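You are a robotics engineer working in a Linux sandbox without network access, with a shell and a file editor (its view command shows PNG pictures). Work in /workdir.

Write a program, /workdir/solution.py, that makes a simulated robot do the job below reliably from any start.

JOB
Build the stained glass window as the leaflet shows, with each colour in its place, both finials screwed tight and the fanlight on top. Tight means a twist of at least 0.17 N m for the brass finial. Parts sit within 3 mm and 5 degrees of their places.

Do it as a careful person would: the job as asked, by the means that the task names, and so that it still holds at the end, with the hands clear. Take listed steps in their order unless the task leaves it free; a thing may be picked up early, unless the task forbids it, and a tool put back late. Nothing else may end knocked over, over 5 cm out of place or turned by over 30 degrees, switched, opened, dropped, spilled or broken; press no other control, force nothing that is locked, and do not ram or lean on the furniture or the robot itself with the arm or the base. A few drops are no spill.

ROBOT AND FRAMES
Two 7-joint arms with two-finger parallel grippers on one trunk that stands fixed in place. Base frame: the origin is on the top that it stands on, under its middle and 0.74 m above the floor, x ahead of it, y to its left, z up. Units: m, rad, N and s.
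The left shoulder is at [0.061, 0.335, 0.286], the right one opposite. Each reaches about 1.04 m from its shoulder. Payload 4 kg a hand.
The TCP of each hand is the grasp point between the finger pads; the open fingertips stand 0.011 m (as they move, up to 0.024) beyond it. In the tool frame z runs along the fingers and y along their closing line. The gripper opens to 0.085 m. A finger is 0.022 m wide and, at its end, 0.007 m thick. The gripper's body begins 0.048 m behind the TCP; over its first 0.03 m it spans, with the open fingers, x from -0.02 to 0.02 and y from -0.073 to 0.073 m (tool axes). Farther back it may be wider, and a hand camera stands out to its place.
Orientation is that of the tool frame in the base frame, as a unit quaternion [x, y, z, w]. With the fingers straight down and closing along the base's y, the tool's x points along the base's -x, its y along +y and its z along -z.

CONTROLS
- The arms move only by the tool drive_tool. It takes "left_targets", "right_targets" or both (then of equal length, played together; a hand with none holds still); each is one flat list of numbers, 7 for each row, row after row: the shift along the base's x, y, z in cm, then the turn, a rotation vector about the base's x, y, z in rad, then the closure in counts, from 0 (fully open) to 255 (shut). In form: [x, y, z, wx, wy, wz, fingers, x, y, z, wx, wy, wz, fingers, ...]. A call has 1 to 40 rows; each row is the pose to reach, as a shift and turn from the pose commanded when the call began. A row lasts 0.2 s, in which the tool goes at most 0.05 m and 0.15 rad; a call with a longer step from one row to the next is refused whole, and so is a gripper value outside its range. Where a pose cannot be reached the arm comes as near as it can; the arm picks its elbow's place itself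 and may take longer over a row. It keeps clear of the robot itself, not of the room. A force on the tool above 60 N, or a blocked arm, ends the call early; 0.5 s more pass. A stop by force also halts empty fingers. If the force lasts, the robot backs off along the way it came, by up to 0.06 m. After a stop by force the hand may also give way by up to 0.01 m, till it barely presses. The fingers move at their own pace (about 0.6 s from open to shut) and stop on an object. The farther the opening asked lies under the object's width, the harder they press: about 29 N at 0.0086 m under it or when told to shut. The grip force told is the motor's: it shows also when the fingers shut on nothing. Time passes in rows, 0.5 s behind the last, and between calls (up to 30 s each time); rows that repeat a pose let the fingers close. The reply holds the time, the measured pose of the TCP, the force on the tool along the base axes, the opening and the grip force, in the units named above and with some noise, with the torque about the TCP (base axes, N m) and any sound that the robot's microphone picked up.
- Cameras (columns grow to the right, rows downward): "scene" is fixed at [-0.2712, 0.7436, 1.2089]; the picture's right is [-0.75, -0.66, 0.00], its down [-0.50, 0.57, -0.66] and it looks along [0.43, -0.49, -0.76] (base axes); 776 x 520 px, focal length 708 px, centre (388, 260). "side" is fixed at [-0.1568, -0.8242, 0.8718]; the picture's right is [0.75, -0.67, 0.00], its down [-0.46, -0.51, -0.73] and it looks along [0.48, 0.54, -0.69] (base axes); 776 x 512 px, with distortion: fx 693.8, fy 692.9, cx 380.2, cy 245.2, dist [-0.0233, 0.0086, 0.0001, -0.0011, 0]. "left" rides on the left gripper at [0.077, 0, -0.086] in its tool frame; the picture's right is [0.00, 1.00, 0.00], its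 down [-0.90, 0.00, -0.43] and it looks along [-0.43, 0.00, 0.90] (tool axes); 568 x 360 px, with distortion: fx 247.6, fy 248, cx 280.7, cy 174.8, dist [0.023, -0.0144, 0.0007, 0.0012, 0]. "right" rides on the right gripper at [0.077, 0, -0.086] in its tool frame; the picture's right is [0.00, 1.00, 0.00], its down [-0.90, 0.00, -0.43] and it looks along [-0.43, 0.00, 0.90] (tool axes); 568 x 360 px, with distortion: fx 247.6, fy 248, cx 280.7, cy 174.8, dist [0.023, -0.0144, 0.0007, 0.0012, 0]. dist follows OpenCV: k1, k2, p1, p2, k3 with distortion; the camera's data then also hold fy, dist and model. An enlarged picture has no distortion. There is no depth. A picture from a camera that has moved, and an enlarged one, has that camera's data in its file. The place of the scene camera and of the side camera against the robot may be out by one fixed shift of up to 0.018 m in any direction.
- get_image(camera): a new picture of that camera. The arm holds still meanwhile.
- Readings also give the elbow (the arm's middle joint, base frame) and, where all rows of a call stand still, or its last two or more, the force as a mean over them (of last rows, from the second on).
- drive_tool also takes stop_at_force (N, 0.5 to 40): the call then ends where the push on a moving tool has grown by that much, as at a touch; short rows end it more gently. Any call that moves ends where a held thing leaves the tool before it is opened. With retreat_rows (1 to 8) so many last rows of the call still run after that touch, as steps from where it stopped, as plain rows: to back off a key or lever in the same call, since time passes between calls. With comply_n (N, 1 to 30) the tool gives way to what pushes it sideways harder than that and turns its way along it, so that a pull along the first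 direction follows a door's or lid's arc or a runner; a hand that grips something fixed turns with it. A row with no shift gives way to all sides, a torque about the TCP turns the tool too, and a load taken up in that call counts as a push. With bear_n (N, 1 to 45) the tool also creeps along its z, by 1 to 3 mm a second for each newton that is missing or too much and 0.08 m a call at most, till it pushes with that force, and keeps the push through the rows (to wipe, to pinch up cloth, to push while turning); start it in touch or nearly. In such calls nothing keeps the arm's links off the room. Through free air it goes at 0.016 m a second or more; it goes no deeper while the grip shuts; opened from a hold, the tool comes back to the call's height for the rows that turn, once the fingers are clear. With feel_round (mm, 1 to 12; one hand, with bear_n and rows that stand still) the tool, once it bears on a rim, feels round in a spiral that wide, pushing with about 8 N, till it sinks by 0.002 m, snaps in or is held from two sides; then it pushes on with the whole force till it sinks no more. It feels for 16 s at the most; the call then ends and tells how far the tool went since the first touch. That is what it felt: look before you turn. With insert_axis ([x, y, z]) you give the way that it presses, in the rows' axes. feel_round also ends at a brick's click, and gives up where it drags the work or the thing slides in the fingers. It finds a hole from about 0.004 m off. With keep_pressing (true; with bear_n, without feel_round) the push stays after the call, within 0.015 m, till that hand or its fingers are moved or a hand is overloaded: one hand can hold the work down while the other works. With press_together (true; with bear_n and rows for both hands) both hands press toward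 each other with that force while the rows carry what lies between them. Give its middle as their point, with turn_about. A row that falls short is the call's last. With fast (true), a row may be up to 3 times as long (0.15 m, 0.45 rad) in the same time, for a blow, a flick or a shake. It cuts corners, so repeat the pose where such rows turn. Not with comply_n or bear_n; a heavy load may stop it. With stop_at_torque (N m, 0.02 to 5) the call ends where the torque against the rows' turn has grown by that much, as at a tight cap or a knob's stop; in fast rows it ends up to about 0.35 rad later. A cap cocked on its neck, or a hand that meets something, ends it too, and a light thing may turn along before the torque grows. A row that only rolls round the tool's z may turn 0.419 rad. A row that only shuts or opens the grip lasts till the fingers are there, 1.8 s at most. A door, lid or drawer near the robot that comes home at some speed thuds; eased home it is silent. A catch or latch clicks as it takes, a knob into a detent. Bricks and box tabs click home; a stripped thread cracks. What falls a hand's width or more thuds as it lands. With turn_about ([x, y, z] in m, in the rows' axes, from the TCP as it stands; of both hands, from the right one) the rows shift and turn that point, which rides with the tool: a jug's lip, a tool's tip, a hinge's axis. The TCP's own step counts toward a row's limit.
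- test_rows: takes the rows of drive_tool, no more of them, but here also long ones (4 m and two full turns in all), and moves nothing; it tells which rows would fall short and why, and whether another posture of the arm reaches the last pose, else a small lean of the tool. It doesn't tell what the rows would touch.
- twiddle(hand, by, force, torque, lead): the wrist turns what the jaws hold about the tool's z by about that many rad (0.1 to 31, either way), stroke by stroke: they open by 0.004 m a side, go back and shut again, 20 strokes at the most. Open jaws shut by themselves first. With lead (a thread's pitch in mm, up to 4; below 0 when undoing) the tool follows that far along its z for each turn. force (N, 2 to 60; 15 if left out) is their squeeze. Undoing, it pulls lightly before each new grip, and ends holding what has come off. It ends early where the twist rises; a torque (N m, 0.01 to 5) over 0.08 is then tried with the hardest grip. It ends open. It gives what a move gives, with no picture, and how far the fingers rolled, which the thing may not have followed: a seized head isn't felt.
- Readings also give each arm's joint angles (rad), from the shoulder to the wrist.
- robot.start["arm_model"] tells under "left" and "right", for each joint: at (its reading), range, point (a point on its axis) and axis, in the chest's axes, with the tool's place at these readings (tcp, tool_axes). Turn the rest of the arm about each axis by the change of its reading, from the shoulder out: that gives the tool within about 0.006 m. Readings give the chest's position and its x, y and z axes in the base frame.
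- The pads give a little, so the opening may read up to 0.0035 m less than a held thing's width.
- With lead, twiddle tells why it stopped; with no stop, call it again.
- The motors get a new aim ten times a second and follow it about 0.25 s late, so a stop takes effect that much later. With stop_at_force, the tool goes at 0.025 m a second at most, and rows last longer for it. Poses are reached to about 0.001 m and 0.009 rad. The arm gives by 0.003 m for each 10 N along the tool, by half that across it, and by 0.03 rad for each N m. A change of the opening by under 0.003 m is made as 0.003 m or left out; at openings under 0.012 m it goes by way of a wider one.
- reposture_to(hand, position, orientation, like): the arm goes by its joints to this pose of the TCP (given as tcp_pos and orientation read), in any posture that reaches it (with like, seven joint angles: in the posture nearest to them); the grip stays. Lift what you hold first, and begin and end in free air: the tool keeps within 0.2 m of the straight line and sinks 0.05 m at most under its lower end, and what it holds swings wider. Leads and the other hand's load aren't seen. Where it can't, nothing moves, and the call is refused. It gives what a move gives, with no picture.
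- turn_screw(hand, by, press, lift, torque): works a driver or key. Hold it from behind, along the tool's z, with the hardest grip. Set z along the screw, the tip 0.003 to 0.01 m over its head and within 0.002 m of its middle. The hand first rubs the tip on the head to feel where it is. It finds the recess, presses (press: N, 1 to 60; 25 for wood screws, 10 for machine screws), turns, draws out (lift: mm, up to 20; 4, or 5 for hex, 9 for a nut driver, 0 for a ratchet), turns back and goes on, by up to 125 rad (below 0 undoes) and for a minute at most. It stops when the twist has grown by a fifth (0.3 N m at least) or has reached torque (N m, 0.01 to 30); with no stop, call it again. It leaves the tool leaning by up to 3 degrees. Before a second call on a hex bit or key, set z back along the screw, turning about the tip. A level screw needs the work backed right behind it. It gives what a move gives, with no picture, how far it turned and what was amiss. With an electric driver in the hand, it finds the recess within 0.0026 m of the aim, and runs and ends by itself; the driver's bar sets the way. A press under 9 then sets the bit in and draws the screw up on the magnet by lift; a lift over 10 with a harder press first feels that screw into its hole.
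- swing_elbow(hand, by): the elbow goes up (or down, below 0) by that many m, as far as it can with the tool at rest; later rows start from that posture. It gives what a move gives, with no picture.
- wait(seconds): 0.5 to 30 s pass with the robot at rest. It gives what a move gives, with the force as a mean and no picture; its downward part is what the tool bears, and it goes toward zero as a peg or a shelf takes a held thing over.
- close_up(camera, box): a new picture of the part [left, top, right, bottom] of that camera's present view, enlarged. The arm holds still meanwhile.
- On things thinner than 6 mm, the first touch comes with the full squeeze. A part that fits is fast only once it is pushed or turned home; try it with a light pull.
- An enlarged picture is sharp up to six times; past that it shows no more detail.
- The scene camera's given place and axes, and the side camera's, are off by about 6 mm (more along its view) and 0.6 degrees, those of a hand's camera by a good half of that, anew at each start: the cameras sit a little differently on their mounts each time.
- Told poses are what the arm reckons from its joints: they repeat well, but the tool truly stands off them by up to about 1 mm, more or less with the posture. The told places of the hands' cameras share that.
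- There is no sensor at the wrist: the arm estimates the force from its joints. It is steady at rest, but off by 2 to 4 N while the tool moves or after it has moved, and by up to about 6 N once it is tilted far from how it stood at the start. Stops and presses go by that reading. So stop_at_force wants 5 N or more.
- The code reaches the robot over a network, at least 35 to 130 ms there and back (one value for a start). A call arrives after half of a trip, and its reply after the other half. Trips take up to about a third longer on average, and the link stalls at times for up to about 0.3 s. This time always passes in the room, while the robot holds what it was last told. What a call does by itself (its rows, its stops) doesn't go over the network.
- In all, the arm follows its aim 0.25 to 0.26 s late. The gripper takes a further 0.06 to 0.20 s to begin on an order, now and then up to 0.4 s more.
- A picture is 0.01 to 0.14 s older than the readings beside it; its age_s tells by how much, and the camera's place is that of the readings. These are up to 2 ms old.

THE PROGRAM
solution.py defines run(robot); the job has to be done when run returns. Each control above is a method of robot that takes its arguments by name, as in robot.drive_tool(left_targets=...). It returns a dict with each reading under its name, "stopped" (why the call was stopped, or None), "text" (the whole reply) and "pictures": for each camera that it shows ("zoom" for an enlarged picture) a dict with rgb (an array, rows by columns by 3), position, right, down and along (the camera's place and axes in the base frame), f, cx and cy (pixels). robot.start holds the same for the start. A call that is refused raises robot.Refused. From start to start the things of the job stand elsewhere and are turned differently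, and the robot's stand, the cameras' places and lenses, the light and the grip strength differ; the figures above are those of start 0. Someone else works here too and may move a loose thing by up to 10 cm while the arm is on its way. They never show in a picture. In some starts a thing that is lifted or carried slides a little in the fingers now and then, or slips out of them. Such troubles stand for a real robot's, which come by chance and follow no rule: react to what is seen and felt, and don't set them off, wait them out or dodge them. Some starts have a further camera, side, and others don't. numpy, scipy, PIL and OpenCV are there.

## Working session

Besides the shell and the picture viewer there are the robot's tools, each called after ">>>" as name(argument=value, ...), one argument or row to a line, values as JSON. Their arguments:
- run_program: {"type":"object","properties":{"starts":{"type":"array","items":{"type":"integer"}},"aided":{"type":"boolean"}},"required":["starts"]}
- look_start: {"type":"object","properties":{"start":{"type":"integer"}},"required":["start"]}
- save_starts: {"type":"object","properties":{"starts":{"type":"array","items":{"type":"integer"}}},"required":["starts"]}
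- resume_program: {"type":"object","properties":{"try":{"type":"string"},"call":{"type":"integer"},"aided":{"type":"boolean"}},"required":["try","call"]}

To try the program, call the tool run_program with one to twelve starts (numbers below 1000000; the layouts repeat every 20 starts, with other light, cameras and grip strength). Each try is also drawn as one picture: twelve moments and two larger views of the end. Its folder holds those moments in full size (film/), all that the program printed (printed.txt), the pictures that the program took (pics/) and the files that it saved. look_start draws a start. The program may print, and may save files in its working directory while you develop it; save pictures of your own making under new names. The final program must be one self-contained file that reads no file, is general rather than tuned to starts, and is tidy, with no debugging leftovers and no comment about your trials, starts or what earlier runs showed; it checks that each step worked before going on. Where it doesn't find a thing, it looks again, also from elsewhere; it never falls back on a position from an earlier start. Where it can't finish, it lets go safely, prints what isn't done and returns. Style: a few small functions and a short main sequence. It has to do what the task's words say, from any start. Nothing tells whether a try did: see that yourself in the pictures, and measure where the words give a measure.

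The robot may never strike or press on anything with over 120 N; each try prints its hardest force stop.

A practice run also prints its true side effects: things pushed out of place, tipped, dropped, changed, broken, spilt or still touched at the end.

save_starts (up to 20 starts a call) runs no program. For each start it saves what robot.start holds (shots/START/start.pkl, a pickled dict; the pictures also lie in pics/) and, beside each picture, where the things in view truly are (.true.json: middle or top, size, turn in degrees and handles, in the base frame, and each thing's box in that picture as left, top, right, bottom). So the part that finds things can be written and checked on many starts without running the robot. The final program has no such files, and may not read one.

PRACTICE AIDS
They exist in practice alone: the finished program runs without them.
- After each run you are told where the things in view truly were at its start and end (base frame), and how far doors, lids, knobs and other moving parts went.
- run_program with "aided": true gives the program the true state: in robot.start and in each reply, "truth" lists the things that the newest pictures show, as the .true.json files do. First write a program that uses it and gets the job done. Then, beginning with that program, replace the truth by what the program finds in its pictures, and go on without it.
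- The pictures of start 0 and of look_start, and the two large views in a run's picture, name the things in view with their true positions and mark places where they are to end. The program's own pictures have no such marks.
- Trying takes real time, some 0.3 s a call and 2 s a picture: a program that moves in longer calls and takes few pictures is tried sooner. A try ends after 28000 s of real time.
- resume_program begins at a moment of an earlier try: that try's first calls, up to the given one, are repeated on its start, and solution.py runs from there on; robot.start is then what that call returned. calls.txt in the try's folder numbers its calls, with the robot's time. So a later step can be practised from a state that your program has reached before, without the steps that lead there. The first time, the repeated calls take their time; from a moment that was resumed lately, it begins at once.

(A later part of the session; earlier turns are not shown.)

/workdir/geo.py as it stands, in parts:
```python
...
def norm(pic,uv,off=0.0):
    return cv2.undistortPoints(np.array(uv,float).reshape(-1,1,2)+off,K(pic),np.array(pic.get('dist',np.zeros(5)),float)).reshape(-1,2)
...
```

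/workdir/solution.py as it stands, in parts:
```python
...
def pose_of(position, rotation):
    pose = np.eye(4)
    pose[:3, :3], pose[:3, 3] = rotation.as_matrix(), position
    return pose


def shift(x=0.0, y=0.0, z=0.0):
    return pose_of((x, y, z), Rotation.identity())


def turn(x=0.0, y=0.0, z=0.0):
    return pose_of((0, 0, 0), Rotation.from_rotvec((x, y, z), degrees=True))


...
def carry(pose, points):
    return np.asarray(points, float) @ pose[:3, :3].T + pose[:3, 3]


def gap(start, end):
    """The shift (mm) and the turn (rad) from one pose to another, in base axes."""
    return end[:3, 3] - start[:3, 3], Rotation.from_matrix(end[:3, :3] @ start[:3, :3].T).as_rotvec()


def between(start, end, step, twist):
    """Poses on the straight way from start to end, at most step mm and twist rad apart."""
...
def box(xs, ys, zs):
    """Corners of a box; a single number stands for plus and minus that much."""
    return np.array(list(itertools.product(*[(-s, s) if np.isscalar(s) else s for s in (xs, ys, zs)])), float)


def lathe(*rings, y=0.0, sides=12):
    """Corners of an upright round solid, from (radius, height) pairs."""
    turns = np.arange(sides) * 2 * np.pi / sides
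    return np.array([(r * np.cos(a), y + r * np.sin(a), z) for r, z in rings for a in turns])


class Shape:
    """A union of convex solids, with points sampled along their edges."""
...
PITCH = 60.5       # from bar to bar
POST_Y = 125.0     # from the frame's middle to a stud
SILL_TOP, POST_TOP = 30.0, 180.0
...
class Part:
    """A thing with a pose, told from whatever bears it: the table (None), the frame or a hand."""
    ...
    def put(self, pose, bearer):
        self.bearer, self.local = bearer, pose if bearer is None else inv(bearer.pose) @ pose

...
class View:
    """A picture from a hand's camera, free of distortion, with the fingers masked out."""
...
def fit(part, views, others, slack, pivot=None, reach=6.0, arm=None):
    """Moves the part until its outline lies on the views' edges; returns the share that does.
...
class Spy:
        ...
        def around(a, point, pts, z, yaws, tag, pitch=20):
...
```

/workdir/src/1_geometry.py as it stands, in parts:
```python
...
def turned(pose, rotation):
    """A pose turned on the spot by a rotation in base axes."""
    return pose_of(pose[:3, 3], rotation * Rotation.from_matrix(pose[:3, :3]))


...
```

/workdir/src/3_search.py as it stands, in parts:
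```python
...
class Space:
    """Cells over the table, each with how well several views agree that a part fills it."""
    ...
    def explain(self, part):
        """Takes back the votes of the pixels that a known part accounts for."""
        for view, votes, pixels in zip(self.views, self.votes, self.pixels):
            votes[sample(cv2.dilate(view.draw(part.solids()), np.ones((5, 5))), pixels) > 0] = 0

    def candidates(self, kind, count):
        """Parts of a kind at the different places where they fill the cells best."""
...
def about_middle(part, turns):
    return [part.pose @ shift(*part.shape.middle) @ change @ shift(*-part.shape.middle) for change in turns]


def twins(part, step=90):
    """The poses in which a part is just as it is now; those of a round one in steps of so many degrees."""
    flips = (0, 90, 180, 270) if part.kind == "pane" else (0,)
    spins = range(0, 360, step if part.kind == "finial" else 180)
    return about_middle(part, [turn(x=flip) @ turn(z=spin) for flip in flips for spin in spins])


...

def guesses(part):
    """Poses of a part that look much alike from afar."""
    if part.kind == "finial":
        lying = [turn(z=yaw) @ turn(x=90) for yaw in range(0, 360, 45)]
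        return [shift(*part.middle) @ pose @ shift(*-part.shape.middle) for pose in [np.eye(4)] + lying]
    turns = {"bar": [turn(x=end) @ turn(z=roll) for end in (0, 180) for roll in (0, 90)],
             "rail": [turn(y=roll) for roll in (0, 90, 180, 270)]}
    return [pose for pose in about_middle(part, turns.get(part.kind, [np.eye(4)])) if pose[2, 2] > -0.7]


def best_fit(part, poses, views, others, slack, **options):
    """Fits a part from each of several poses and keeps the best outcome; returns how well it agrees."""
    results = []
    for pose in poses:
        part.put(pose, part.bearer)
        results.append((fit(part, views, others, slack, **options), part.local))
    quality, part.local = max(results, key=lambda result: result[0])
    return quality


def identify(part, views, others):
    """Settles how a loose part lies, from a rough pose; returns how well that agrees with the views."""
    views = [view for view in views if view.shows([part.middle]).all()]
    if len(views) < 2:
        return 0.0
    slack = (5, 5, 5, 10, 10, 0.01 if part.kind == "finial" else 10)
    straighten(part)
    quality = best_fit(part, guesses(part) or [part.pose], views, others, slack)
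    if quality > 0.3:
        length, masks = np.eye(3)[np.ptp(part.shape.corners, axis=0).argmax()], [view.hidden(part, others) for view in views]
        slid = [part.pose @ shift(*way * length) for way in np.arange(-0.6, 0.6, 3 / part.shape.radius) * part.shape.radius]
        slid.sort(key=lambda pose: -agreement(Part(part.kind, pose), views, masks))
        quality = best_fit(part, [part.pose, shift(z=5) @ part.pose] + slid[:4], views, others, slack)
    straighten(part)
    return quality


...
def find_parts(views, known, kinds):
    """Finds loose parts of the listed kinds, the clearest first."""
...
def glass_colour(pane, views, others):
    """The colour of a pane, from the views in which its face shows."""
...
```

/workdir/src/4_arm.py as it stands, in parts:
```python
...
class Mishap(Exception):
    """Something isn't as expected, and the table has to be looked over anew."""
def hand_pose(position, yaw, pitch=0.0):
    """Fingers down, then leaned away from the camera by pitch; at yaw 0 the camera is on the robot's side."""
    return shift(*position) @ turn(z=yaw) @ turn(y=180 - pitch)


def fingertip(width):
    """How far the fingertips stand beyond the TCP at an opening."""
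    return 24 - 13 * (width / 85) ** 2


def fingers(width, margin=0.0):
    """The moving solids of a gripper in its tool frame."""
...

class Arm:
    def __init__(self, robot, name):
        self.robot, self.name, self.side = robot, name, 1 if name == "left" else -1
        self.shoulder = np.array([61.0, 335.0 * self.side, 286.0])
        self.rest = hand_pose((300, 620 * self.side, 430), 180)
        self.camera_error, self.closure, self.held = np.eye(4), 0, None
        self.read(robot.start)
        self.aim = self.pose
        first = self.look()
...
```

```bash
cd /workdir && python3 - <<'EOF'
s=open('src/3_search.py').read()
a=s.index('    turns = {"bar": [turn(x=end)'); b=s.index('def best_fit')
s=s[:a]+'''    if part.kind == "rail":
        level = np.degrees(np.arctan2(part.pose[2, 0], part.pose[2, 2]))
        return about_middle(part, [turn(y=level + roll) for roll in (0, 30, -30, 90, -90)])
    if part.kind == "bar":
        poses = about_middle(part, [turn(x=end) @ turn(z=roll) for end in (0, 180) for roll in (0, 90)])
        return [pose for pose in poses if pose[2, 2] > -0.7]
    return [part.pose]


'''+s[b:]
s=s.replace("guesses(part) or [part.pose]","guesses(part)").replace("[part.pose, shift(z=5) @ part.pose] + slid[:4]","[shift(z=z) @ part.pose for z in (0, 5, -5)] + slid[:4]")
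open('src/3_search.py','w').write(s)

s=open('src/4_arm.py').read()
a=s.index('class Arm:')
s=s[:a]+'''@functools.cache
def hand_shape(width):
    """A gripper at an opening, with its camera and the wrist behind it."""
    camera = np.vstack([carry(shift(77, 0, -86) @ turn(y=-25.5), box(22, 22, (-26, 3))), box((30, 40), 15, (-135, -120))])
    return Shape(*fingers(width), box(20, 36, (-78, -48)), lathe((39, -78), (39, -140)),
                 lathe((48, -140), (60, -370)), camera, spacing=6)


def hand_at(pose, width):
    return Part("hand", pose, shape=hand_shape(round(width)))


class Arm:
    def __init__(self, robot, name):
        self.robot, self.name, self.side = robot, name, 1 if name == "left" else -1
        self.shoulder = np.array([61.0, 335.0 * self.side, 286.0])
        self.rest = hand_pose((300, 620 * self.side, 430), 180)
        self.camera_error, self.closure, self.held = np.eye(4), 0, None
        self.read(robot.start)
        self.aim = self.pose

    def read(self, reply):
        position, orientation = (reply[f"{self.name}_{key}"] for key in ("tcp_pos", "orientation"))
        self.pose = pose_of(1000 * np.array(position), Rotation.from_quat(orientation))
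        self.width = 1000 * reply[self.name + "_grip_width"]
        return reply

    def rows(self, poses):
        steps = [gap(self.aim, pose) for pose in poses]
        return {self.name + "_targets": [float(n) for way, spin in steps for n in (*way / 10, *spin, self.closure)]}

    def posture(self, pose):
        """For a pose: how far the wrist is from the shoulder, its bearing, and how far the hand is wound on."""
        wrist = carry(pose, (0, 0, -310)) - self.shoulder
        bearing = np.degrees(np.arctan2(wrist[1], wrist[0]))
        return norm(wrist), bearing, (np.degrees(np.arctan2(-pose[0, 1], pose[1, 1])) - bearing) % 360

    def may_reach(self, pose):
        distance, _, winding = self.posture(pose)
        return 240 < distance < 740 and 5 < winding < 350

    def way(self, start, goal, height):
        """Up to a height, across and down, with the hand turning the way round that the wrist allows."""
        first, last = (shift(z=max(height - pose[2, 3], 0)) @ pose for pose in (start, goal))
        yaw = sum(self.posture(last)[1:]) - sum(self.posture(first)[1:])
        half = Rotation.from_euler("z", yaw / 2, degrees=True)
        way, spin = gap(turned(first, half), turned(last, half.inv()))
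        middle = shift(*way / 2) @ turned(first, Rotation.from_rotvec(spin / 2) * half)
        return [first, *[middle] * int(abs(yaw) > 150), last, goal]

    def reaches(self, *path):
        poses = [pose for a, b in zip((self.aim, *path), path) for pose in between(a, b, 250, 1.0)]
        try:
            return "every row is in reach" in self.robot.test_rows(**self.rows(poses))["text"]
        except self.robot.Refused:
            return False

    def move(self, goal, **options):
        """Goes straight to a pose; tells whether something stopped it on the way."""
        poses = between(self.aim, goal, 40, 0.13)
        reply = self.read(self.robot.drive_tool(**self.rows(poses), **options))
        short = bool(reply["stopped"] or "out of reach" in reply["text"])
        self.aim = self.pose if short else goal
        if self.held and self.width < 2:
            raise Mishap(f"the {self.held} slipped out of the fingers")
        return short

    def touch(self, goal, force=7):
        """Goes gently toward a pose; tells whether it met something."""
        return self.move(goal, stop_at_force=force)

    def follow(self, *path):
        for pose in path:
            way, spin = gap(self.aim, pose)
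            if (norm(way) > 0.2 or norm(spin) > 0.002) and self.move(pose) and self.touch(pose, 10):
                raise Mishap(f"the {self.name} arm was held up on its way")

    def open(self, width):
        """Sets the opening; 0 grips."""
        self.closure = 255 if width <= 0 else round(np.interp(width, (0, 18, 25, 42, 49, 85), (250, 200, 180, 130, 110, 0)))
        self.read(self.robot.drive_tool(**self.rows([self.aim])))

    def park(self):
        """Rises and stands aside, with the elbow up."""
        if norm(gap(self.pose, self.rest)[0]) > 10:
            self.move(shift(z=max(self.rest[2, 3] - self.aim[2, 3], 0)) @ self.aim)
            reply = self.read(self.robot.reposture_to(
                hand=self.name, position=(self.rest[:3, 3] / 1000).tolist(), like=[-0.87, 0.2, 0.0, 1.25, 0.0, 1.7, 0.8],
                orientation=Rotation.from_matrix(self.rest[:3, :3]).as_quat().tolist()))
            self.aim = self.pose if reply["stopped"] else self.rest

    def look(self):
        return View(self.robot.get_image(camera=self.name)["pictures"][self.name], self)
'''
open('src/4_arm.py','w').write(s)
EOF
cat > src/5_bench.py <<'EOF'


# ---------------------------------------------------------------- the table

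PATTERN = (("red", "blue", "blue", "red"), ("yellow", "green", "green", "yellow"), ("blue", "red", "red", "blue"))
ROBOT = Shape(lathe((65, 0), (65, 700)), *[lathe((75, 0), (75, 360), y=y) + (60, 0, 0) for y in (-335, 335)], spacing=12)


def places(frame):
    """The parts of the finished window, in the leaflet's order."""
    spots = [("bar", PITCH * k, 6, None) for k in (-1, 0, 1)]
    spots += [("pane", PITCH * (k - 1.5), SILL_TOP + 50 * row, colour)
              for row, panes in enumerate(PATTERN) for k, colour in enumerate(panes)]
    spots += [("rail", 0, POST_TOP, None), *[("finial", POST_Y * s, RAIL_TOP, None) for s in (-1, 1)],
              ("fanlight", 0, RAIL_TOP + 1, None)]
    return [Part(kind, shift(0, y, z), frame, colour) for kind, y, z, colour in spots]


def separation(one, other):
    """About how far two things are apart, up to 40 mm."""
    if norm(one.middle - other.middle) > one.shape.radius + other.shape.radius + 40:
        return 40.0
    least = 40.0
    for a, b in ((one, other), (other, one)):
        points = carry(inv(b.pose) @ a.pose, a.shape.edges)
        points = points[((points > b.shape.corners.min(0) - 40) & (points < b.shape.corners.max(0) + 40)).all(1)]
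        least = b.shape.distance(points).min(initial=least)
    return least


class Bench:
    """What is known of the table: the frame, the parts built in, the loose ones and the things around."""

    def __init__(self, robot):
        self.arms = [Arm(robot, name) for name in ("left", "right")]
        self.frame, self.leaflet = Part("frame", np.eye(4)), None
        self.open_places, self.built, self.loose = places(self.frame), [], []
        self.fixtures = [Part("robot", np.eye(4), shape=ROBOT), Part("slab", np.eye(4), self.frame)]

    def other(self, arm):
        return self.arms[arm is self.arms[0]]

    def in_sight(self, arm):
        """What may spoil an outline in an arm's pictures."""
        other = self.other(arm)
        return [self.frame, self.leaflet, *self.built, *self.loose] + [hand_at(other.pose, other.width)] * bool(other.held)

    def clear(self, arm, bodies, margin, apart_from=None):
        """Whether the bodies all keep a margin from the table and the things on it."""
        things = [thing for thing in self.in_sight(arm) + self.fixtures if thing is not apart_from]
        return all(body.bottom > min(margin, 0.5) and all(separation(body, thing) > margin for thing in things) for body in bodies)

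    def use(self, arm):
        """Gets the other arm out of the way, unless it holds something out."""
        if not self.other(arm).held:
            self.other(arm).park()

    def travel(self, arm, goal):
        """Takes a hand, with what it holds, to a pose by the lowest way that is clear."""
        def keeps(poses, margin):
            bodies = (body for pose in poses for body in
                      [hand_at(pose, arm.width)] + ([Part(arm.held.kind, pose @ arm.held.local)] if arm.held else []))
            return self.clear(arm, bodies, margin, arm.held)

        margin = next((m for m in (20, 10, 4) if keeps((arm.aim, goal), m + 2)), -2)
        for height in [0, *np.arange(max(arm.aim[2, 3], goal[2, 3]), 470, 30)]:
            path = arm.way(arm.aim, goal, height)
            if keeps([pose for a, b in zip([arm.aim] + path, path) for pose in between(a, b, 25, 0.2)], margin) \
                    and arm.reaches(*path):
                return arm.follow(*path)
        raise Mishap(f"the {arm.name} arm has no clear way")


def sweep(arm, stray):
    """Pictures of an arm's half of the table, from places that stray from the usual ones by so many mm."""
    views, random = [], np.random.default_rng(stray)
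    for k, y in enumerate(np.linspace(470 if arm.side > 0 else 570, 30, 9)):
        spot = np.array([(340, 220 if y < 230 else 150, 540)[k % 3], y * arm.side, 390]) + random.uniform(-1, 1, 3) * (stray, stray, 0)
        pose = hand_pose(spot, 180 - 90 * arm.side + random.uniform(-stray, stray) / 2, -15)
        if arm.reaches(pose):
            arm.follow(pose)
            views.append(arm.look())
    arm.park()
    return views


def calibrate(arm, frame, views):
    """Looks at the empty frame from all round, which tells how the hand's camera really sits."""
    arm.follow(hand_pose(frame.pose[:3, 3] + (0, 100 * arm.side, 390), 180 - 90 * arm.side))
    for yaw, x, y in ((90, 100, -50), (90, -80, -50), (180, 40, 0), (270, -80, 50), (270, 100, 50)):
        arm.follow(hand_pose(frame.pose[:3, 3] + (x, y * arm.side, 290), 180 + (yaw - 180) * arm.side))
        views.append(arm.look())
    arm.park()
    own = [view for view in views if view.arm is arm]
    return [fit(frame, own, [], (5, 5, 0.1, 0.02, 0.02, 2), reach=reach, arm=arm) for reach in (9, 4)][-1]


def find_frame(bench, views):
    """Finds the frame and the leaflet anew."""
    space = Space(views)
    for frame in space.candidates("frame", 1):
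        bench.frame.local = frame.pose @ turn(z=180 * (frame.pose[0, 0] < 0))
        if not bench.built and min(calibrate(arm, bench.frame, views) for arm in bench.arms) < 0.7:
            break
        space.explain(bench.frame)
        for drawings in space.candidates("drawings", 1):
            bench.leaflet = Part("leaflet", drawings.pose)
            return
    raise Mishap("the frame is not found")


def survey(bench, stray):
    """Looks the table over and brings up to date where the loose parts are."""
    views = [view for arm in bench.arms for view in sweep(arm, stray)]
    if not bench.leaflet or fit(bench.frame, views, bench.built, (3, 3, 0.1, 0.02, 0.02, 1)) < 0.5:
        find_frame(bench, views)
    known = [bench.frame, bench.leaflet, *bench.built]
    kept = [part for part in bench.loose if part.bearer is None and identify(part, views, known + bench.loose) > 0.6]
    wanted = [place.kind for place in bench.open_places]
    for part in kept:
        wanted.remove(part.kind)
    bench.loose = kept + find_parts(views, known + kept, wanted)
    for part in bench.loose:
        if part.kind == "pane":
            part.colour = glass_colour(part, views, bench.loose)
        if part.kind in HOLDERS and part.pose[2, 2] > 0.98 and part.bottom > 2 and not bench.built and part not in kept:
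            bench.fixtures.append(Part("holder", shift(z=-part.pose[2, 3]) @ part.pose, shape=HOLDERS[part.kind]))
EOF
python3 - <<'EOF'
s=open('/workdir/src/5_bench.py').read()
s=s.replace('''

def places(''','''HOLDERS = {"bar": Shape(box(14, 14, (0, 22)), spacing=8), "pane": Shape(box(8, 40, (0, 18)), spacing=8),
           "fanlight": Shape(box(8, 70, (0, 16)), spacing=8)}


def places(''',1)
open('/workdir/src/5_bench.py','w').write(s)
EOF
cat > src/6_plan.py <<'EOF'


# ---------------------------------------------------------------- choosing a grip

# contact: where the pads meet the part, as a tool frame in the part's axes; width: the part's, between the pads
Grip = namedtuple("Grip", "contact width")
# hand: the pose that takes the part; held: the part's pose in that hand; goal: the pose that the part is brought to
Plan = namedtuple("Plan", "arm part grip hand held goal purpose")
SLACK = 16      # by how much the fingers open wider than the part
HOVER = shift(z=-70)


def grips(width, spots, leans, across=np.eye(4)):
    """Grips at (y, z) spots of a part, leaned about the closing line, which is the x axis of across."""
    return [Grip(shift(0, *spot) @ across @ turn(x=lean * sign) @ hand_pose((0, 0, 0), yaw), width)
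            for lean in leans for spot in spots for sign in {1, -1 if lean else 1} for yaw in (90, 270)]


SIDEWAYS = (90, 70, 110)
BUILDING = {"bar": grips(18, [(0, 152)], (0, 15)), "pane": grips(6, [(0, 38)], (0, 15, 30, 45)),
            "rail": grips(24, [(y, 15) for y in (0, 30, -30, 60, -60)], (0,)), "finial": grips(24, [(0, 18)], (0,)),
            "fanlight": grips(6, [(y, 68) for y in (0, 25, -25)], (0, 15))}
FALLEN = {"bar": [grip for across in (np.eye(4), turn(z=90)) for grip in grips(18, [(0, 90), (0, 65), (0, 40)], SIDEWAYS, across)],
          "pane": grips(50, [(0, 13)], SIDEWAYS, turn(z=90)), "finial": grips(24, [(0, 18)], SIDEWAYS),
          "rail": grips(22, [(65, 11), (-65, 11)], (0, 20), turn(y=90)) + grips(22, [(65, 11), (-65, 11)], (0, 20), turn(y=-90)),
          "fanlight": [grip for a in (90, -90) for grip in grips(74, [(56, 37), (-56, 37)], (0,), turn(y=a))]}
RAISING = grips(24, [(0, 18)], (35, 45))      # from these a lying finial can be stood up


def take(part, pose, grip):
    """The hand's pose for a grip, and the part's pose in that hand; None where the fingers can't get at it."""
    contact, depth = pose @ grip.contact, 12.0
    if part.bearer is None:
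        closing = contact[:3, 1]
        if abs(closing[2]) > 0.6 or contact[2, 2] > -0.5:
            return None
        contact = turned(contact, Rotation.align_vectors([closing * (1, 1, 0)], [closing])[0])
        depth = min(depth, (contact[2, 3] - 11 * abs(contact[2, 0]) - max(part.bottom, 0) - 1) / -contact[2, 2])
    back = shift(z=depth - fingertip(grip.width))
    return (contact @ back, inv(grip.contact @ back)) if depth > 1 else None


def free_spots(bench, arm):
    """Places on the bare table beside the frame."""
    return [carry(bench.frame.pose, (x, y * arm.side, 0)) for x in (130, -120) for y in (60, -30, 130)]


def release_pose(bench, arm, place, grip):
    """The lowest pose over its place to which a pane can be brought; from there it slides down its grooves."""
    for rise in range(0, int(POST_TOP - 20 - place.local[2, 3]), 5):
        hand = place.pose @ shift(z=rise) @ grip.contact @ shift(z=12 - fingertip(grip.width))
        if bench.clear(arm, [hand_at(hand, grip.width + SLACK)], 1):
            return place.pose @ shift(z=rise)


def held_out(bench, arm, grip, kind):
    """The pose in which one hand offers a part to the other, both leaning toward their own sides."""
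    giving, taking = grip.contact[:3, 2], BUILDING[kind][0].contact[:3, 2]
    rotation = Rotation.align_vectors([(0, 0, -1), (0, -arm.side, 0)], [giving + taking, giving - taking])[0]
    meeting = carry(bench.frame.pose, (150, 0, 200))
    return pose_of(meeting, rotation) @ shift(*-BUILDING[kind][0].contact[:3, 3])


def options(bench, arm, place):
    """Grips, each with the pose that the part is then brought to and what for; the most direct ones first."""
    if place.kind == "pane":
        found = [(grip, release_pose(bench, arm, place, grip), "build") for grip in BUILDING["pane"]]
        yield sorted((option for option in found if option[1] is not None), key=lambda option: option[1][2, 3])
    else:
        yield [(grip, place.pose, "build") for grip in BUILDING[place.kind]]
    if place.kind == "finial":
        spots = [shift(*spot) for spot in free_spots(bench, arm)]
        yield [(grip, spot @ turn(z=yaw), "set down") for grip in RAISING for spot in spots for yaw in (0, 90, 180, 270)]
        yield [(grip, spot @ shift(z=12) @ turn(x=-90 * arm.side), "set down") for grip in FALLEN["finial"] for spot in spots]
    else:
        yield [(grip, held_out(bench, arm, grip, place.kind), "hand over") for grip in FALLEN[place.kind]]


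def feasible(bench, plan):
    """Whether the hand has room and reach, both where it takes the part and where it brings it."""
    arm, last, width = plan.arm, plan.goal @ inv(plan.held), min(plan.grip.width + SLACK, 85)
    if not all(map(arm.may_reach, (plan.hand, plan.hand @ HOVER, last))):
        return False
    taking = [hand_at(plan.hand @ shift(z=-back), width) for back in (0, 20, 45, 70)]
    if not bench.clear(arm, taking, 1.5, plan.part) or separation(taking[0], plan.part) < 1:
        return False
    if plan.purpose != "build" and not bench.clear(arm, [hand_at(last, width), hand_at(last @ HOVER, width)], 15, plan.part):
        return False
    bench.use(arm)
    height = max(last[2, 3], plan.hand[2, 3]) + 70
    return arm.reaches(*arm.way(arm.aim, plan.hand @ HOVER, height), plan.hand, *arm.way(plan.hand, last, height))


def plans(bench, place, parts):
    """The feasible ways of bringing one of the parts nearer to a place, the best first."""
    stages = {arm: options(bench, arm, place) for arm in bench.arms if not arm.held}
    arms = sorted(stages, key=lambda arm: -arm.side * np.mean([part.middle[1] for part in parts]))
    for _ in range(3):
        for arm in arms:
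            for (grip, goal, purpose), part in itertools.product(next(stages[arm], []), parts):
                for pose in sorted(twins(part, 30), key=lambda pose: norm(gap(pose, goal)[1])):
                    taken = take(part, pose, grip)
                    if taken and feasible(bench, plan := Plan(arm, part, grip, *taken, goal, purpose)):
                        yield plan
EOF
cat > src/7_act.py <<'EOF'


# ---------------------------------------------------------------- handling parts

ENTRY = {"bar": SILL_TOP, "pane": POST_TOP, "rail": 205, "finial": 205, "fanlight": 202}      # where a part meets its place
ENGAGED = {"bar": 12, "pane": 15, "rail": 20, "finial": 2.5, "fanlight": 5}      # by how much it has to go on from there
NUDGES = [(0, 0), (0, 1), (0, -1), (1, 0), (-1, 0), (0, 2), (0, -2)]


def inspect(bench, plan):
    """Looks at a part from beside and from above, to make sure of where and what it is."""
    arm, part, views = plan.arm, plan.part, []
    arm.open(min(plan.grip.width + SLACK, 85))
    hover = plan.hand @ HOVER
    beside = [hover @ shift(x, y, -z) for z in (25, 80) for x, y in ((0, 90), (0, -90), (60, 0), (-60, 0))]
    beside = [pose for pose in beside if arm.may_reach(pose) and bench.clear(arm, [hand_at(pose, arm.width)], 12)]
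    for pose in beside[:1] + [hover]:
        bench.travel(arm, pose)
        views.append(arm.look())
    if identify(part, views, bench.in_sight(arm)) < 0.45:
        raise Mishap(f"the {part} is not where it was")
    if part.colour and glass_colour(part, views, bench.loose) not in (part.colour, None):
        raise Mishap(f"the {part} is of another colour")


def release(arm):
    """Opens the fingers and draws them back."""
    part, arm.held = arm.held, None
    if part.bearer is arm:
        part.put(part.pose, None)
    arm.open(min(arm.width + SLACK, 85))
    arm.follow(arm.aim @ HOVER)


def pick(bench, plan):
    """Grips a part and lifts it, or takes it over from the other hand."""
    arm, part, width = plan.arm, plan.part, plan.grip.width
    arm.open(min(width + SLACK, 85))
    bench.travel(arm, plan.hand @ HOVER)
    low = hand_at(plan.hand, width).bottom < part.bottom + 2
    if arm.touch(plan.hand) and norm(gap(arm.pose, plan.hand)[0]) > 6:
        raise Mishap(f"the fingers can't get round the {part}")
    if low and arm.touch(shift(z=-8) @ plan.hand):      # feel for the ground, and leave room for the closing fingers
        arm.follow(shift(z=1 + fingertip(width) - fingertip(arm.width)) @ arm.aim)
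    arm.open(0)
    if abs(arm.width - width) > 4.5:
        raise Mishap(f"the fingers missed the {part}")
    giver, off = part.bearer, carry(inv(plan.hand), arm.pose[:3, 3]) * (1, 0, 1)
    part.bearer, part.local, arm.held = arm, shift(*-off) @ plan.held, part
    if giver:
        release(giver)
        giver.park()
    else:
        arm.follow(shift(z=40) @ arm.aim)


def see_held(bench, arm, view):
    """Measures how a part sits in the hand; it may have slid down in the fingers."""
    part = arm.held
    pads = carry(inv(part.local), (0, 0, fingertip(arm.width) - 12))
    across = np.abs(part.local[1, :3])
    slack = np.r_[np.where(across > 0.7, 0.3, (1, 1, 3)), np.where(across > 0.7, 2, 0.3)]
    poses = [shift(z=-slide) @ part.pose for slide in (0, 5, 10, 15)]
    return best_fit(part, poses, [view], bench.in_sight(arm), slack, pivot=pads, reach=4)


def set_down(bench, arm, goal):
    """Lowers the held part until it stands, and lets go."""
    bench.travel(arm, shift(z=25) @ goal @ inv(arm.held.local))
    arm.touch(shift(z=-4) @ goal @ inv(arm.held.local))
    release(arm)


def look_at_window(bench, arm, hand):
    """Takes a picture from beside the window, abreast of a pose of the hand, and measures the frame in it."""
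    aside = bench.frame.pose[:3, 0] * (-100 if bench.frame.pose[0, 3] > 330 else 100)
    bench.travel(arm, shift(*aside) @ hand)
    view = arm.look()
    if fit(bench.frame, [view], bench.in_sight(arm), (1.5, 1.5, 0.2, 0.02, 0.02, 0.2), reach=4) < 0.4:
        raise Mishap("the frame is not where it was")
    return view


def leaning(bench, place, view):
    """How far the mouth of a pane's place is off, as the bars beside it lean."""
    off = np.zeros(3)
    for bar in bench.built:
        if place.kind == "pane" and bar.kind == "bar" and abs(bar.local[1, 3] - place.local[1, 3]) < PITCH:
            seen = Part("bar", bar.local, bench.frame)
            fit(seen, [view], [thing for thing in bench.in_sight(view.arm) if thing is not bar],
                (0.1, 0.1, 0.1, 1, 1, 0.1), pivot=(0, 0, 15), reach=4)
            off += carry(seen.local - bar.local, (0, 0, 174)) * (0.5, 0.5, 0)
    return off


def lower_in(bench, arm, place, goal, nudge):
    """Measures, then feels the held part into its place; tells whether it went in."""
    def hand(x, y, z):
        return bench.frame.pose @ shift(x, place.local[1, 3] + y, z) @ inv(arm.held.local)

    entry, final = ENTRY[place.kind], (inv(bench.frame.pose) @ goal)[2, 3] - 4 * (place.kind != "pane")
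    view = look_at_window(bench, arm, hand(0, 0, entry + 30))
    see_held(bench, arm, view)
    x, y, _ = leaning(bench, place, view)
    arm.follow(hand(x, y, entry + 28))
    for dx, dy in np.array(NUDGES) * nudge:
        arm.follow(hand(x + dx, y + dy, entry + 8))
        if not arm.touch(hand(x + dx, y + dy, max(final, entry - 30))) and final < entry - 30:
            arm.touch(hand(0, 0, final))
        if (inv(bench.frame.pose) @ arm.held.pose)[2, 3] < entry - ENGAGED[place.kind]:
            return True
        arm.follow(shift(z=8) @ arm.aim)
    arm.follow(hand(x, y, entry + 30))
    return False


def screw_on(arm):
    """Turns the held finial down its stud until it is tight."""
    for _ in range(8):
        reply = arm.read(arm.robot.twiddle(hand=arm.name, by=31, force=15, torque=0.25, lead=1.0))
        arm.aim = arm.pose
        if "torque asked for" in reply["text"]:
            return


def is_filled(bench, arm, place):
    """Whether a part is seen to sit in a place."""
    hand = hand_pose(carry(bench.frame.pose, (0, place.local[1, 3], 320 if place.kind in ("finial", "fanlight") else 260)), 90)
    view = look_at_window(bench, arm, min((hand, turned(hand, Rotation.from_euler("z", np.pi))), key=lambda pose: norm(gap(arm.aim, pose)[1])))
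    seen = Part(place.kind, place.local, bench.frame)
    quality = fit(seen, [view], bench.in_sight(arm), (0.5, 0.5, 3, 1, 1, 0.3), reach=4)
    return quality > 0.4 and norm(seen.middle - place.middle) < 3


def install(bench, plan, place):
    arm = plan.arm
    if not any(lower_in(bench, arm, place, plan.goal, nudge) for nudge in (1.5, 2.2, 1.0)):
        raise Mishap(f"the {place} does not go in")
    if place.kind == "finial":
        screw_on(arm)
    bench.loose.remove(plan.part)
    bench.built.append(place)
    release(arm)
    if not is_filled(bench, arm, place):
        bench.built.remove(place)
        raise Mishap(f"the {place} does not sit in its place")
    bench.open_places.remove(place)


def advance(bench, place):
    """One pick and place toward filling a place."""
    parts = [part for part in bench.loose if str(part) == str(place)]
    parts = [part for part in parts if part.bearer] or parts
    plan = next(plans(bench, place, parts), None) if parts else None
    if plan:
        inspect(bench, plan)
        plan = next(plans(bench, place, [plan.part]), None)
    if not plan:
        raise Mishap(f"no {place} is found within reach")
    pick(bench, plan)
    if plan.purpose == "build":
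        install(bench, plan, place)
    elif plan.purpose == "set down":
        set_down(bench, plan.arm, plan.goal)
    else:
        bench.travel(plan.arm, plan.goal @ inv(plan.held))


def let_go(bench):
    """Puts down whatever the hands hold, and takes them away."""
    for arm in sorted(bench.arms, key=lambda arm: bool(arm.held)):
        if arm.held and arm.width > 2:
            spot = free_spots(bench, arm)[0]
            set_down(bench, arm, shift(*spot - (*arm.held.middle[:2], arm.held.bottom)) @ arm.held.pose)
        arm.held = None
        arm.open(max(arm.width, 40))
        arm.park()
        arm.open(85)


def build(robot):
    bench, mishaps = Bench(robot), 0
    stale = True
    while bench.open_places and mishaps < 12:
        try:
            if stale:
                let_go(bench)
                survey(bench, 40 * bool(mishaps) + mishaps)
                stale = False
            advance(bench, bench.open_places[0])
        except (Mishap, robot.Refused) as mishap:
            print(mishap)
            stale, mishaps = True, mishaps + 1
    let_go(bench)
    print("Not done: " + ", ".join(map(str, bench.open_places)) if bench.open_places else "The window is built.")
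EOF
cat > exp/hooks.py <<'EOF'

# ======================= dev hooks =======================
import pickle, time, traceback
np.set_printoptions(precision=2, suppress=True, linewidth=200)
LOG, STATE = [], dict(tag="", truth=None, time=0, calls=0, bench=None, seen={})
def six(T): return np.r_[T[:3,3], Rotation.from_matrix(T[:3,:3]).as_rotvec(degrees=True)]
def say(*a): print("#%d t=%.0f" % (STATE["calls"], STATE["time"]), *a)
class Spy:
    def __init__(s, robot): s._r = robot; s.start = robot.start; s.Refused = robot.Refused
    def __getattr__(s, name):
        f = getattr(s._r, name)
        def call(**kw):
            STATE["calls"] += 1
            try: r = f(**kw)
            except s.Refused as e:
                say("   REFUSED", name, str(e)[:200]); raise
            if "time" in r: STATE["time"] = r["time"]
            if r.get("truth"): STATE["truth"] = r["truth"]
            if name != "test_rows":
                extra = [l for l in r["text"].split("\n") if l.startswith("heard") or "out of reach" in l]
                if r.get("stopped") or extra or name == "twiddle": say("   ", name, (r.get("stopped") or "")[:110], [e[:150] for e in extra])
            elif "every row is in reach" not in r["text"]: say("    unreachable:", r["text"][:170].replace("\n", " "))
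            return r
        return call
def scene(b): return [(p.kind, p.pose, p.colour, getattr(p.bearer, "name", None) or getattr(p.bearer, "kind", None), p.local) for p in [b.frame, b.leaflet, *b.built, *b.loose] if p] if b else []
_view_init = View.__init__
def _logged(self, picture, arm):
    _view_init(self, picture, arm); self.index = len(LOG)
    LOG.append(dict(tag=STATE["tag"], hand=arm.name, pose=arm.pose, width=arm.width, pic=picture, error=arm.camera_error, truth=STATE["truth"], call=STATE["calls"], time=STATE["time"], before=scene(STATE["bench"])))
View.__init__ = _logged
_bench_init = Bench.__init__
def _bi(self, robot): _bench_init(self, robot); STATE["bench"] = self
Bench.__init__ = _bi
def wrap(name, before=None, after=None, tag=False):
    f = globals()[name]
    def g(*a, **k):
        old = STATE["tag"]
        if tag: STATE["tag"] = name
        memo = before(*a, **k) if before else None
        try: r = f(*a, **k)
        finally:
            STATE["tag"] = old
            if tag and LOG: LOG[-1].setdefault("after", scene(STATE["bench"]))
        if after: after(r, memo, *a, **k)
        return r
    globals()[name] = g
def true_off(part):
    c = [(norm(np.array(t["centre"]) * 1000 - part.middle), t) for t in STATE["truth"] or [] if part.kind in t["name"]]
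    if not c: return ""
    d, t = min(c, key=lambda e: e[0])
    return "true-est %s tilt %s" % (np.array(t["centre"]) * 1000 - part.middle, t.get("tilt")) if d < 40 else "no truth near"
QUAL = []
wrap("fit", after=lambda r, m, part, *a, **k: QUAL.append(round(float(r), 2)))
wrap("identify", after=lambda r, m, *a: STATE.update(identify=round(float(r), 2)))
wrap("sweep", tag=True); wrap("calibrate", tag=True, after=lambda r, m, arm, frame, v: say("calibrated", arm.name, round(r, 2), six(arm.camera_error), six(frame.pose)))
def _surveyed(r, m, b, stray):
    say("survey: frame", six(b.frame.pose)[[0, 1, 5]], "leaflet", six(b.leaflet.pose)[[0, 1, 5]], len(b.loose), "loose of", len(b.open_places), "pic", len(LOG) - 1)
    for p in b.loose:
        if p.kind not in ("pane", "bar") or p.pose[2, 2] < .99 or getattr(p, "quality", 1) < .6: say("    ", p, p.middle.round(), "up", p.pose[:3, 2], round(getattr(p, "quality", 0), 2), true_off(p))
wrap("survey", after=_surveyed, tag=True)
wrap("advance", before=lambda b, place: say("==== place", place, place.local[1:3, 3]))
wrap("inspect", tag=True, before=lambda b, p: p.part.pose, after=lambda r, m, b, p: say("inspected", p.part, "q", STATE["identify"], "moved", six(inv(m) @ p.part.pose), true_off(p.part), "pic", len(LOG) - 1))
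wrap("pick", tag=True, before=lambda b, p: say("pick", p.arm.name, p.part, p.part.middle.round(), p.purpose, "approach", p.hand[:3, 2], "cam", p.hand[:3, 0], "goal", p.goal[:3, 3].round()), after=lambda r, m, b, p: say("picked w=%.1f" % p.arm.width))
wrap("look_at_window", before=lambda b, arm, hand: b.frame.pose, after=lambda r, m, b, arm, hand: say("   frame q", QUAL[-1], "moved", six(inv(m) @ b.frame.pose)[[0, 1, 2, 5]], "pic", r.index))
wrap("see_held", before=lambda b, arm, v: arm.held.local, after=lambda r, m, b, arm, v: say("   held q", round(r, 2), "moved", six(inv(m) @ arm.held.local), true_off(arm.held)))
wrap("leaning", after=lambda r, m, b, place, v: place.kind == "pane" and say("   lean", r[:2]))
wrap("lower_in", tag=True, after=lambda r, m, b, arm, place, *a: say("   in" if r else "   NOT IN", (inv(place.pose) @ arm.held.pose)[:3, 3]))
wrap("is_filled", tag=True, after=lambda r, m, b, arm, place: say("   filled" if r else "   NOT FILLED", "q", QUAL[-1], true_off(place)))
wrap("set_down", tag=True)
def dump():
    pickle.dump(LOG, open("log.pkl", "wb")); print("\n" * 3000)
EOF
cat > exp/full.py <<'EOF'
class Enough(BaseException): pass
def _limit(b):
    STATE["n"] = STATE.get("n", 0) + 1
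    if STATE["n"] > LIMIT: raise Enough
wrap("let_go", before=_limit)
LIMIT = 3
def run(robot):
    t = time.time()
    try: build(Spy(robot))
    except Enough: print("ENOUGH")
    except Exception: traceback.print_exc(file=__import__("sys").stdout)
    finally: print("real", round(time.time() - t)); dump()
EOF
./mk full && wc -l solution.py
```

```text
1115 solution.py
```

```bash
cd /workdir && ls && wc -l src/*.py exp/*.py
```

```text
__pycache__
ba.py
dev.py
exp
geo.py
m1.py
m2.py
mk
mont.py
pics
py
runs
shots
solution.py
src
start0
tmp
vlog.py
  118 src/1_geometry.py
  163 src/2_vision.py
  200 src/3_search.py
  123 src/4_arm.py
  129 src/5_bench.py
  104 src/6_plan.py
  195 src/7_act.py
   84 exp/base.py
   23 exp/e1.py
   27 exp/e2.py
   28 exp/e3.py
   40 exp/e4.py
   22 exp/e5.py
   24 exp/e6.py
   28 exp/e7.py
   52 exp/e8.py
   12 exp/full.py
   71 exp/hooks.py
   19 exp/s1.py
   38 exp/s2.py
 1500 total
```

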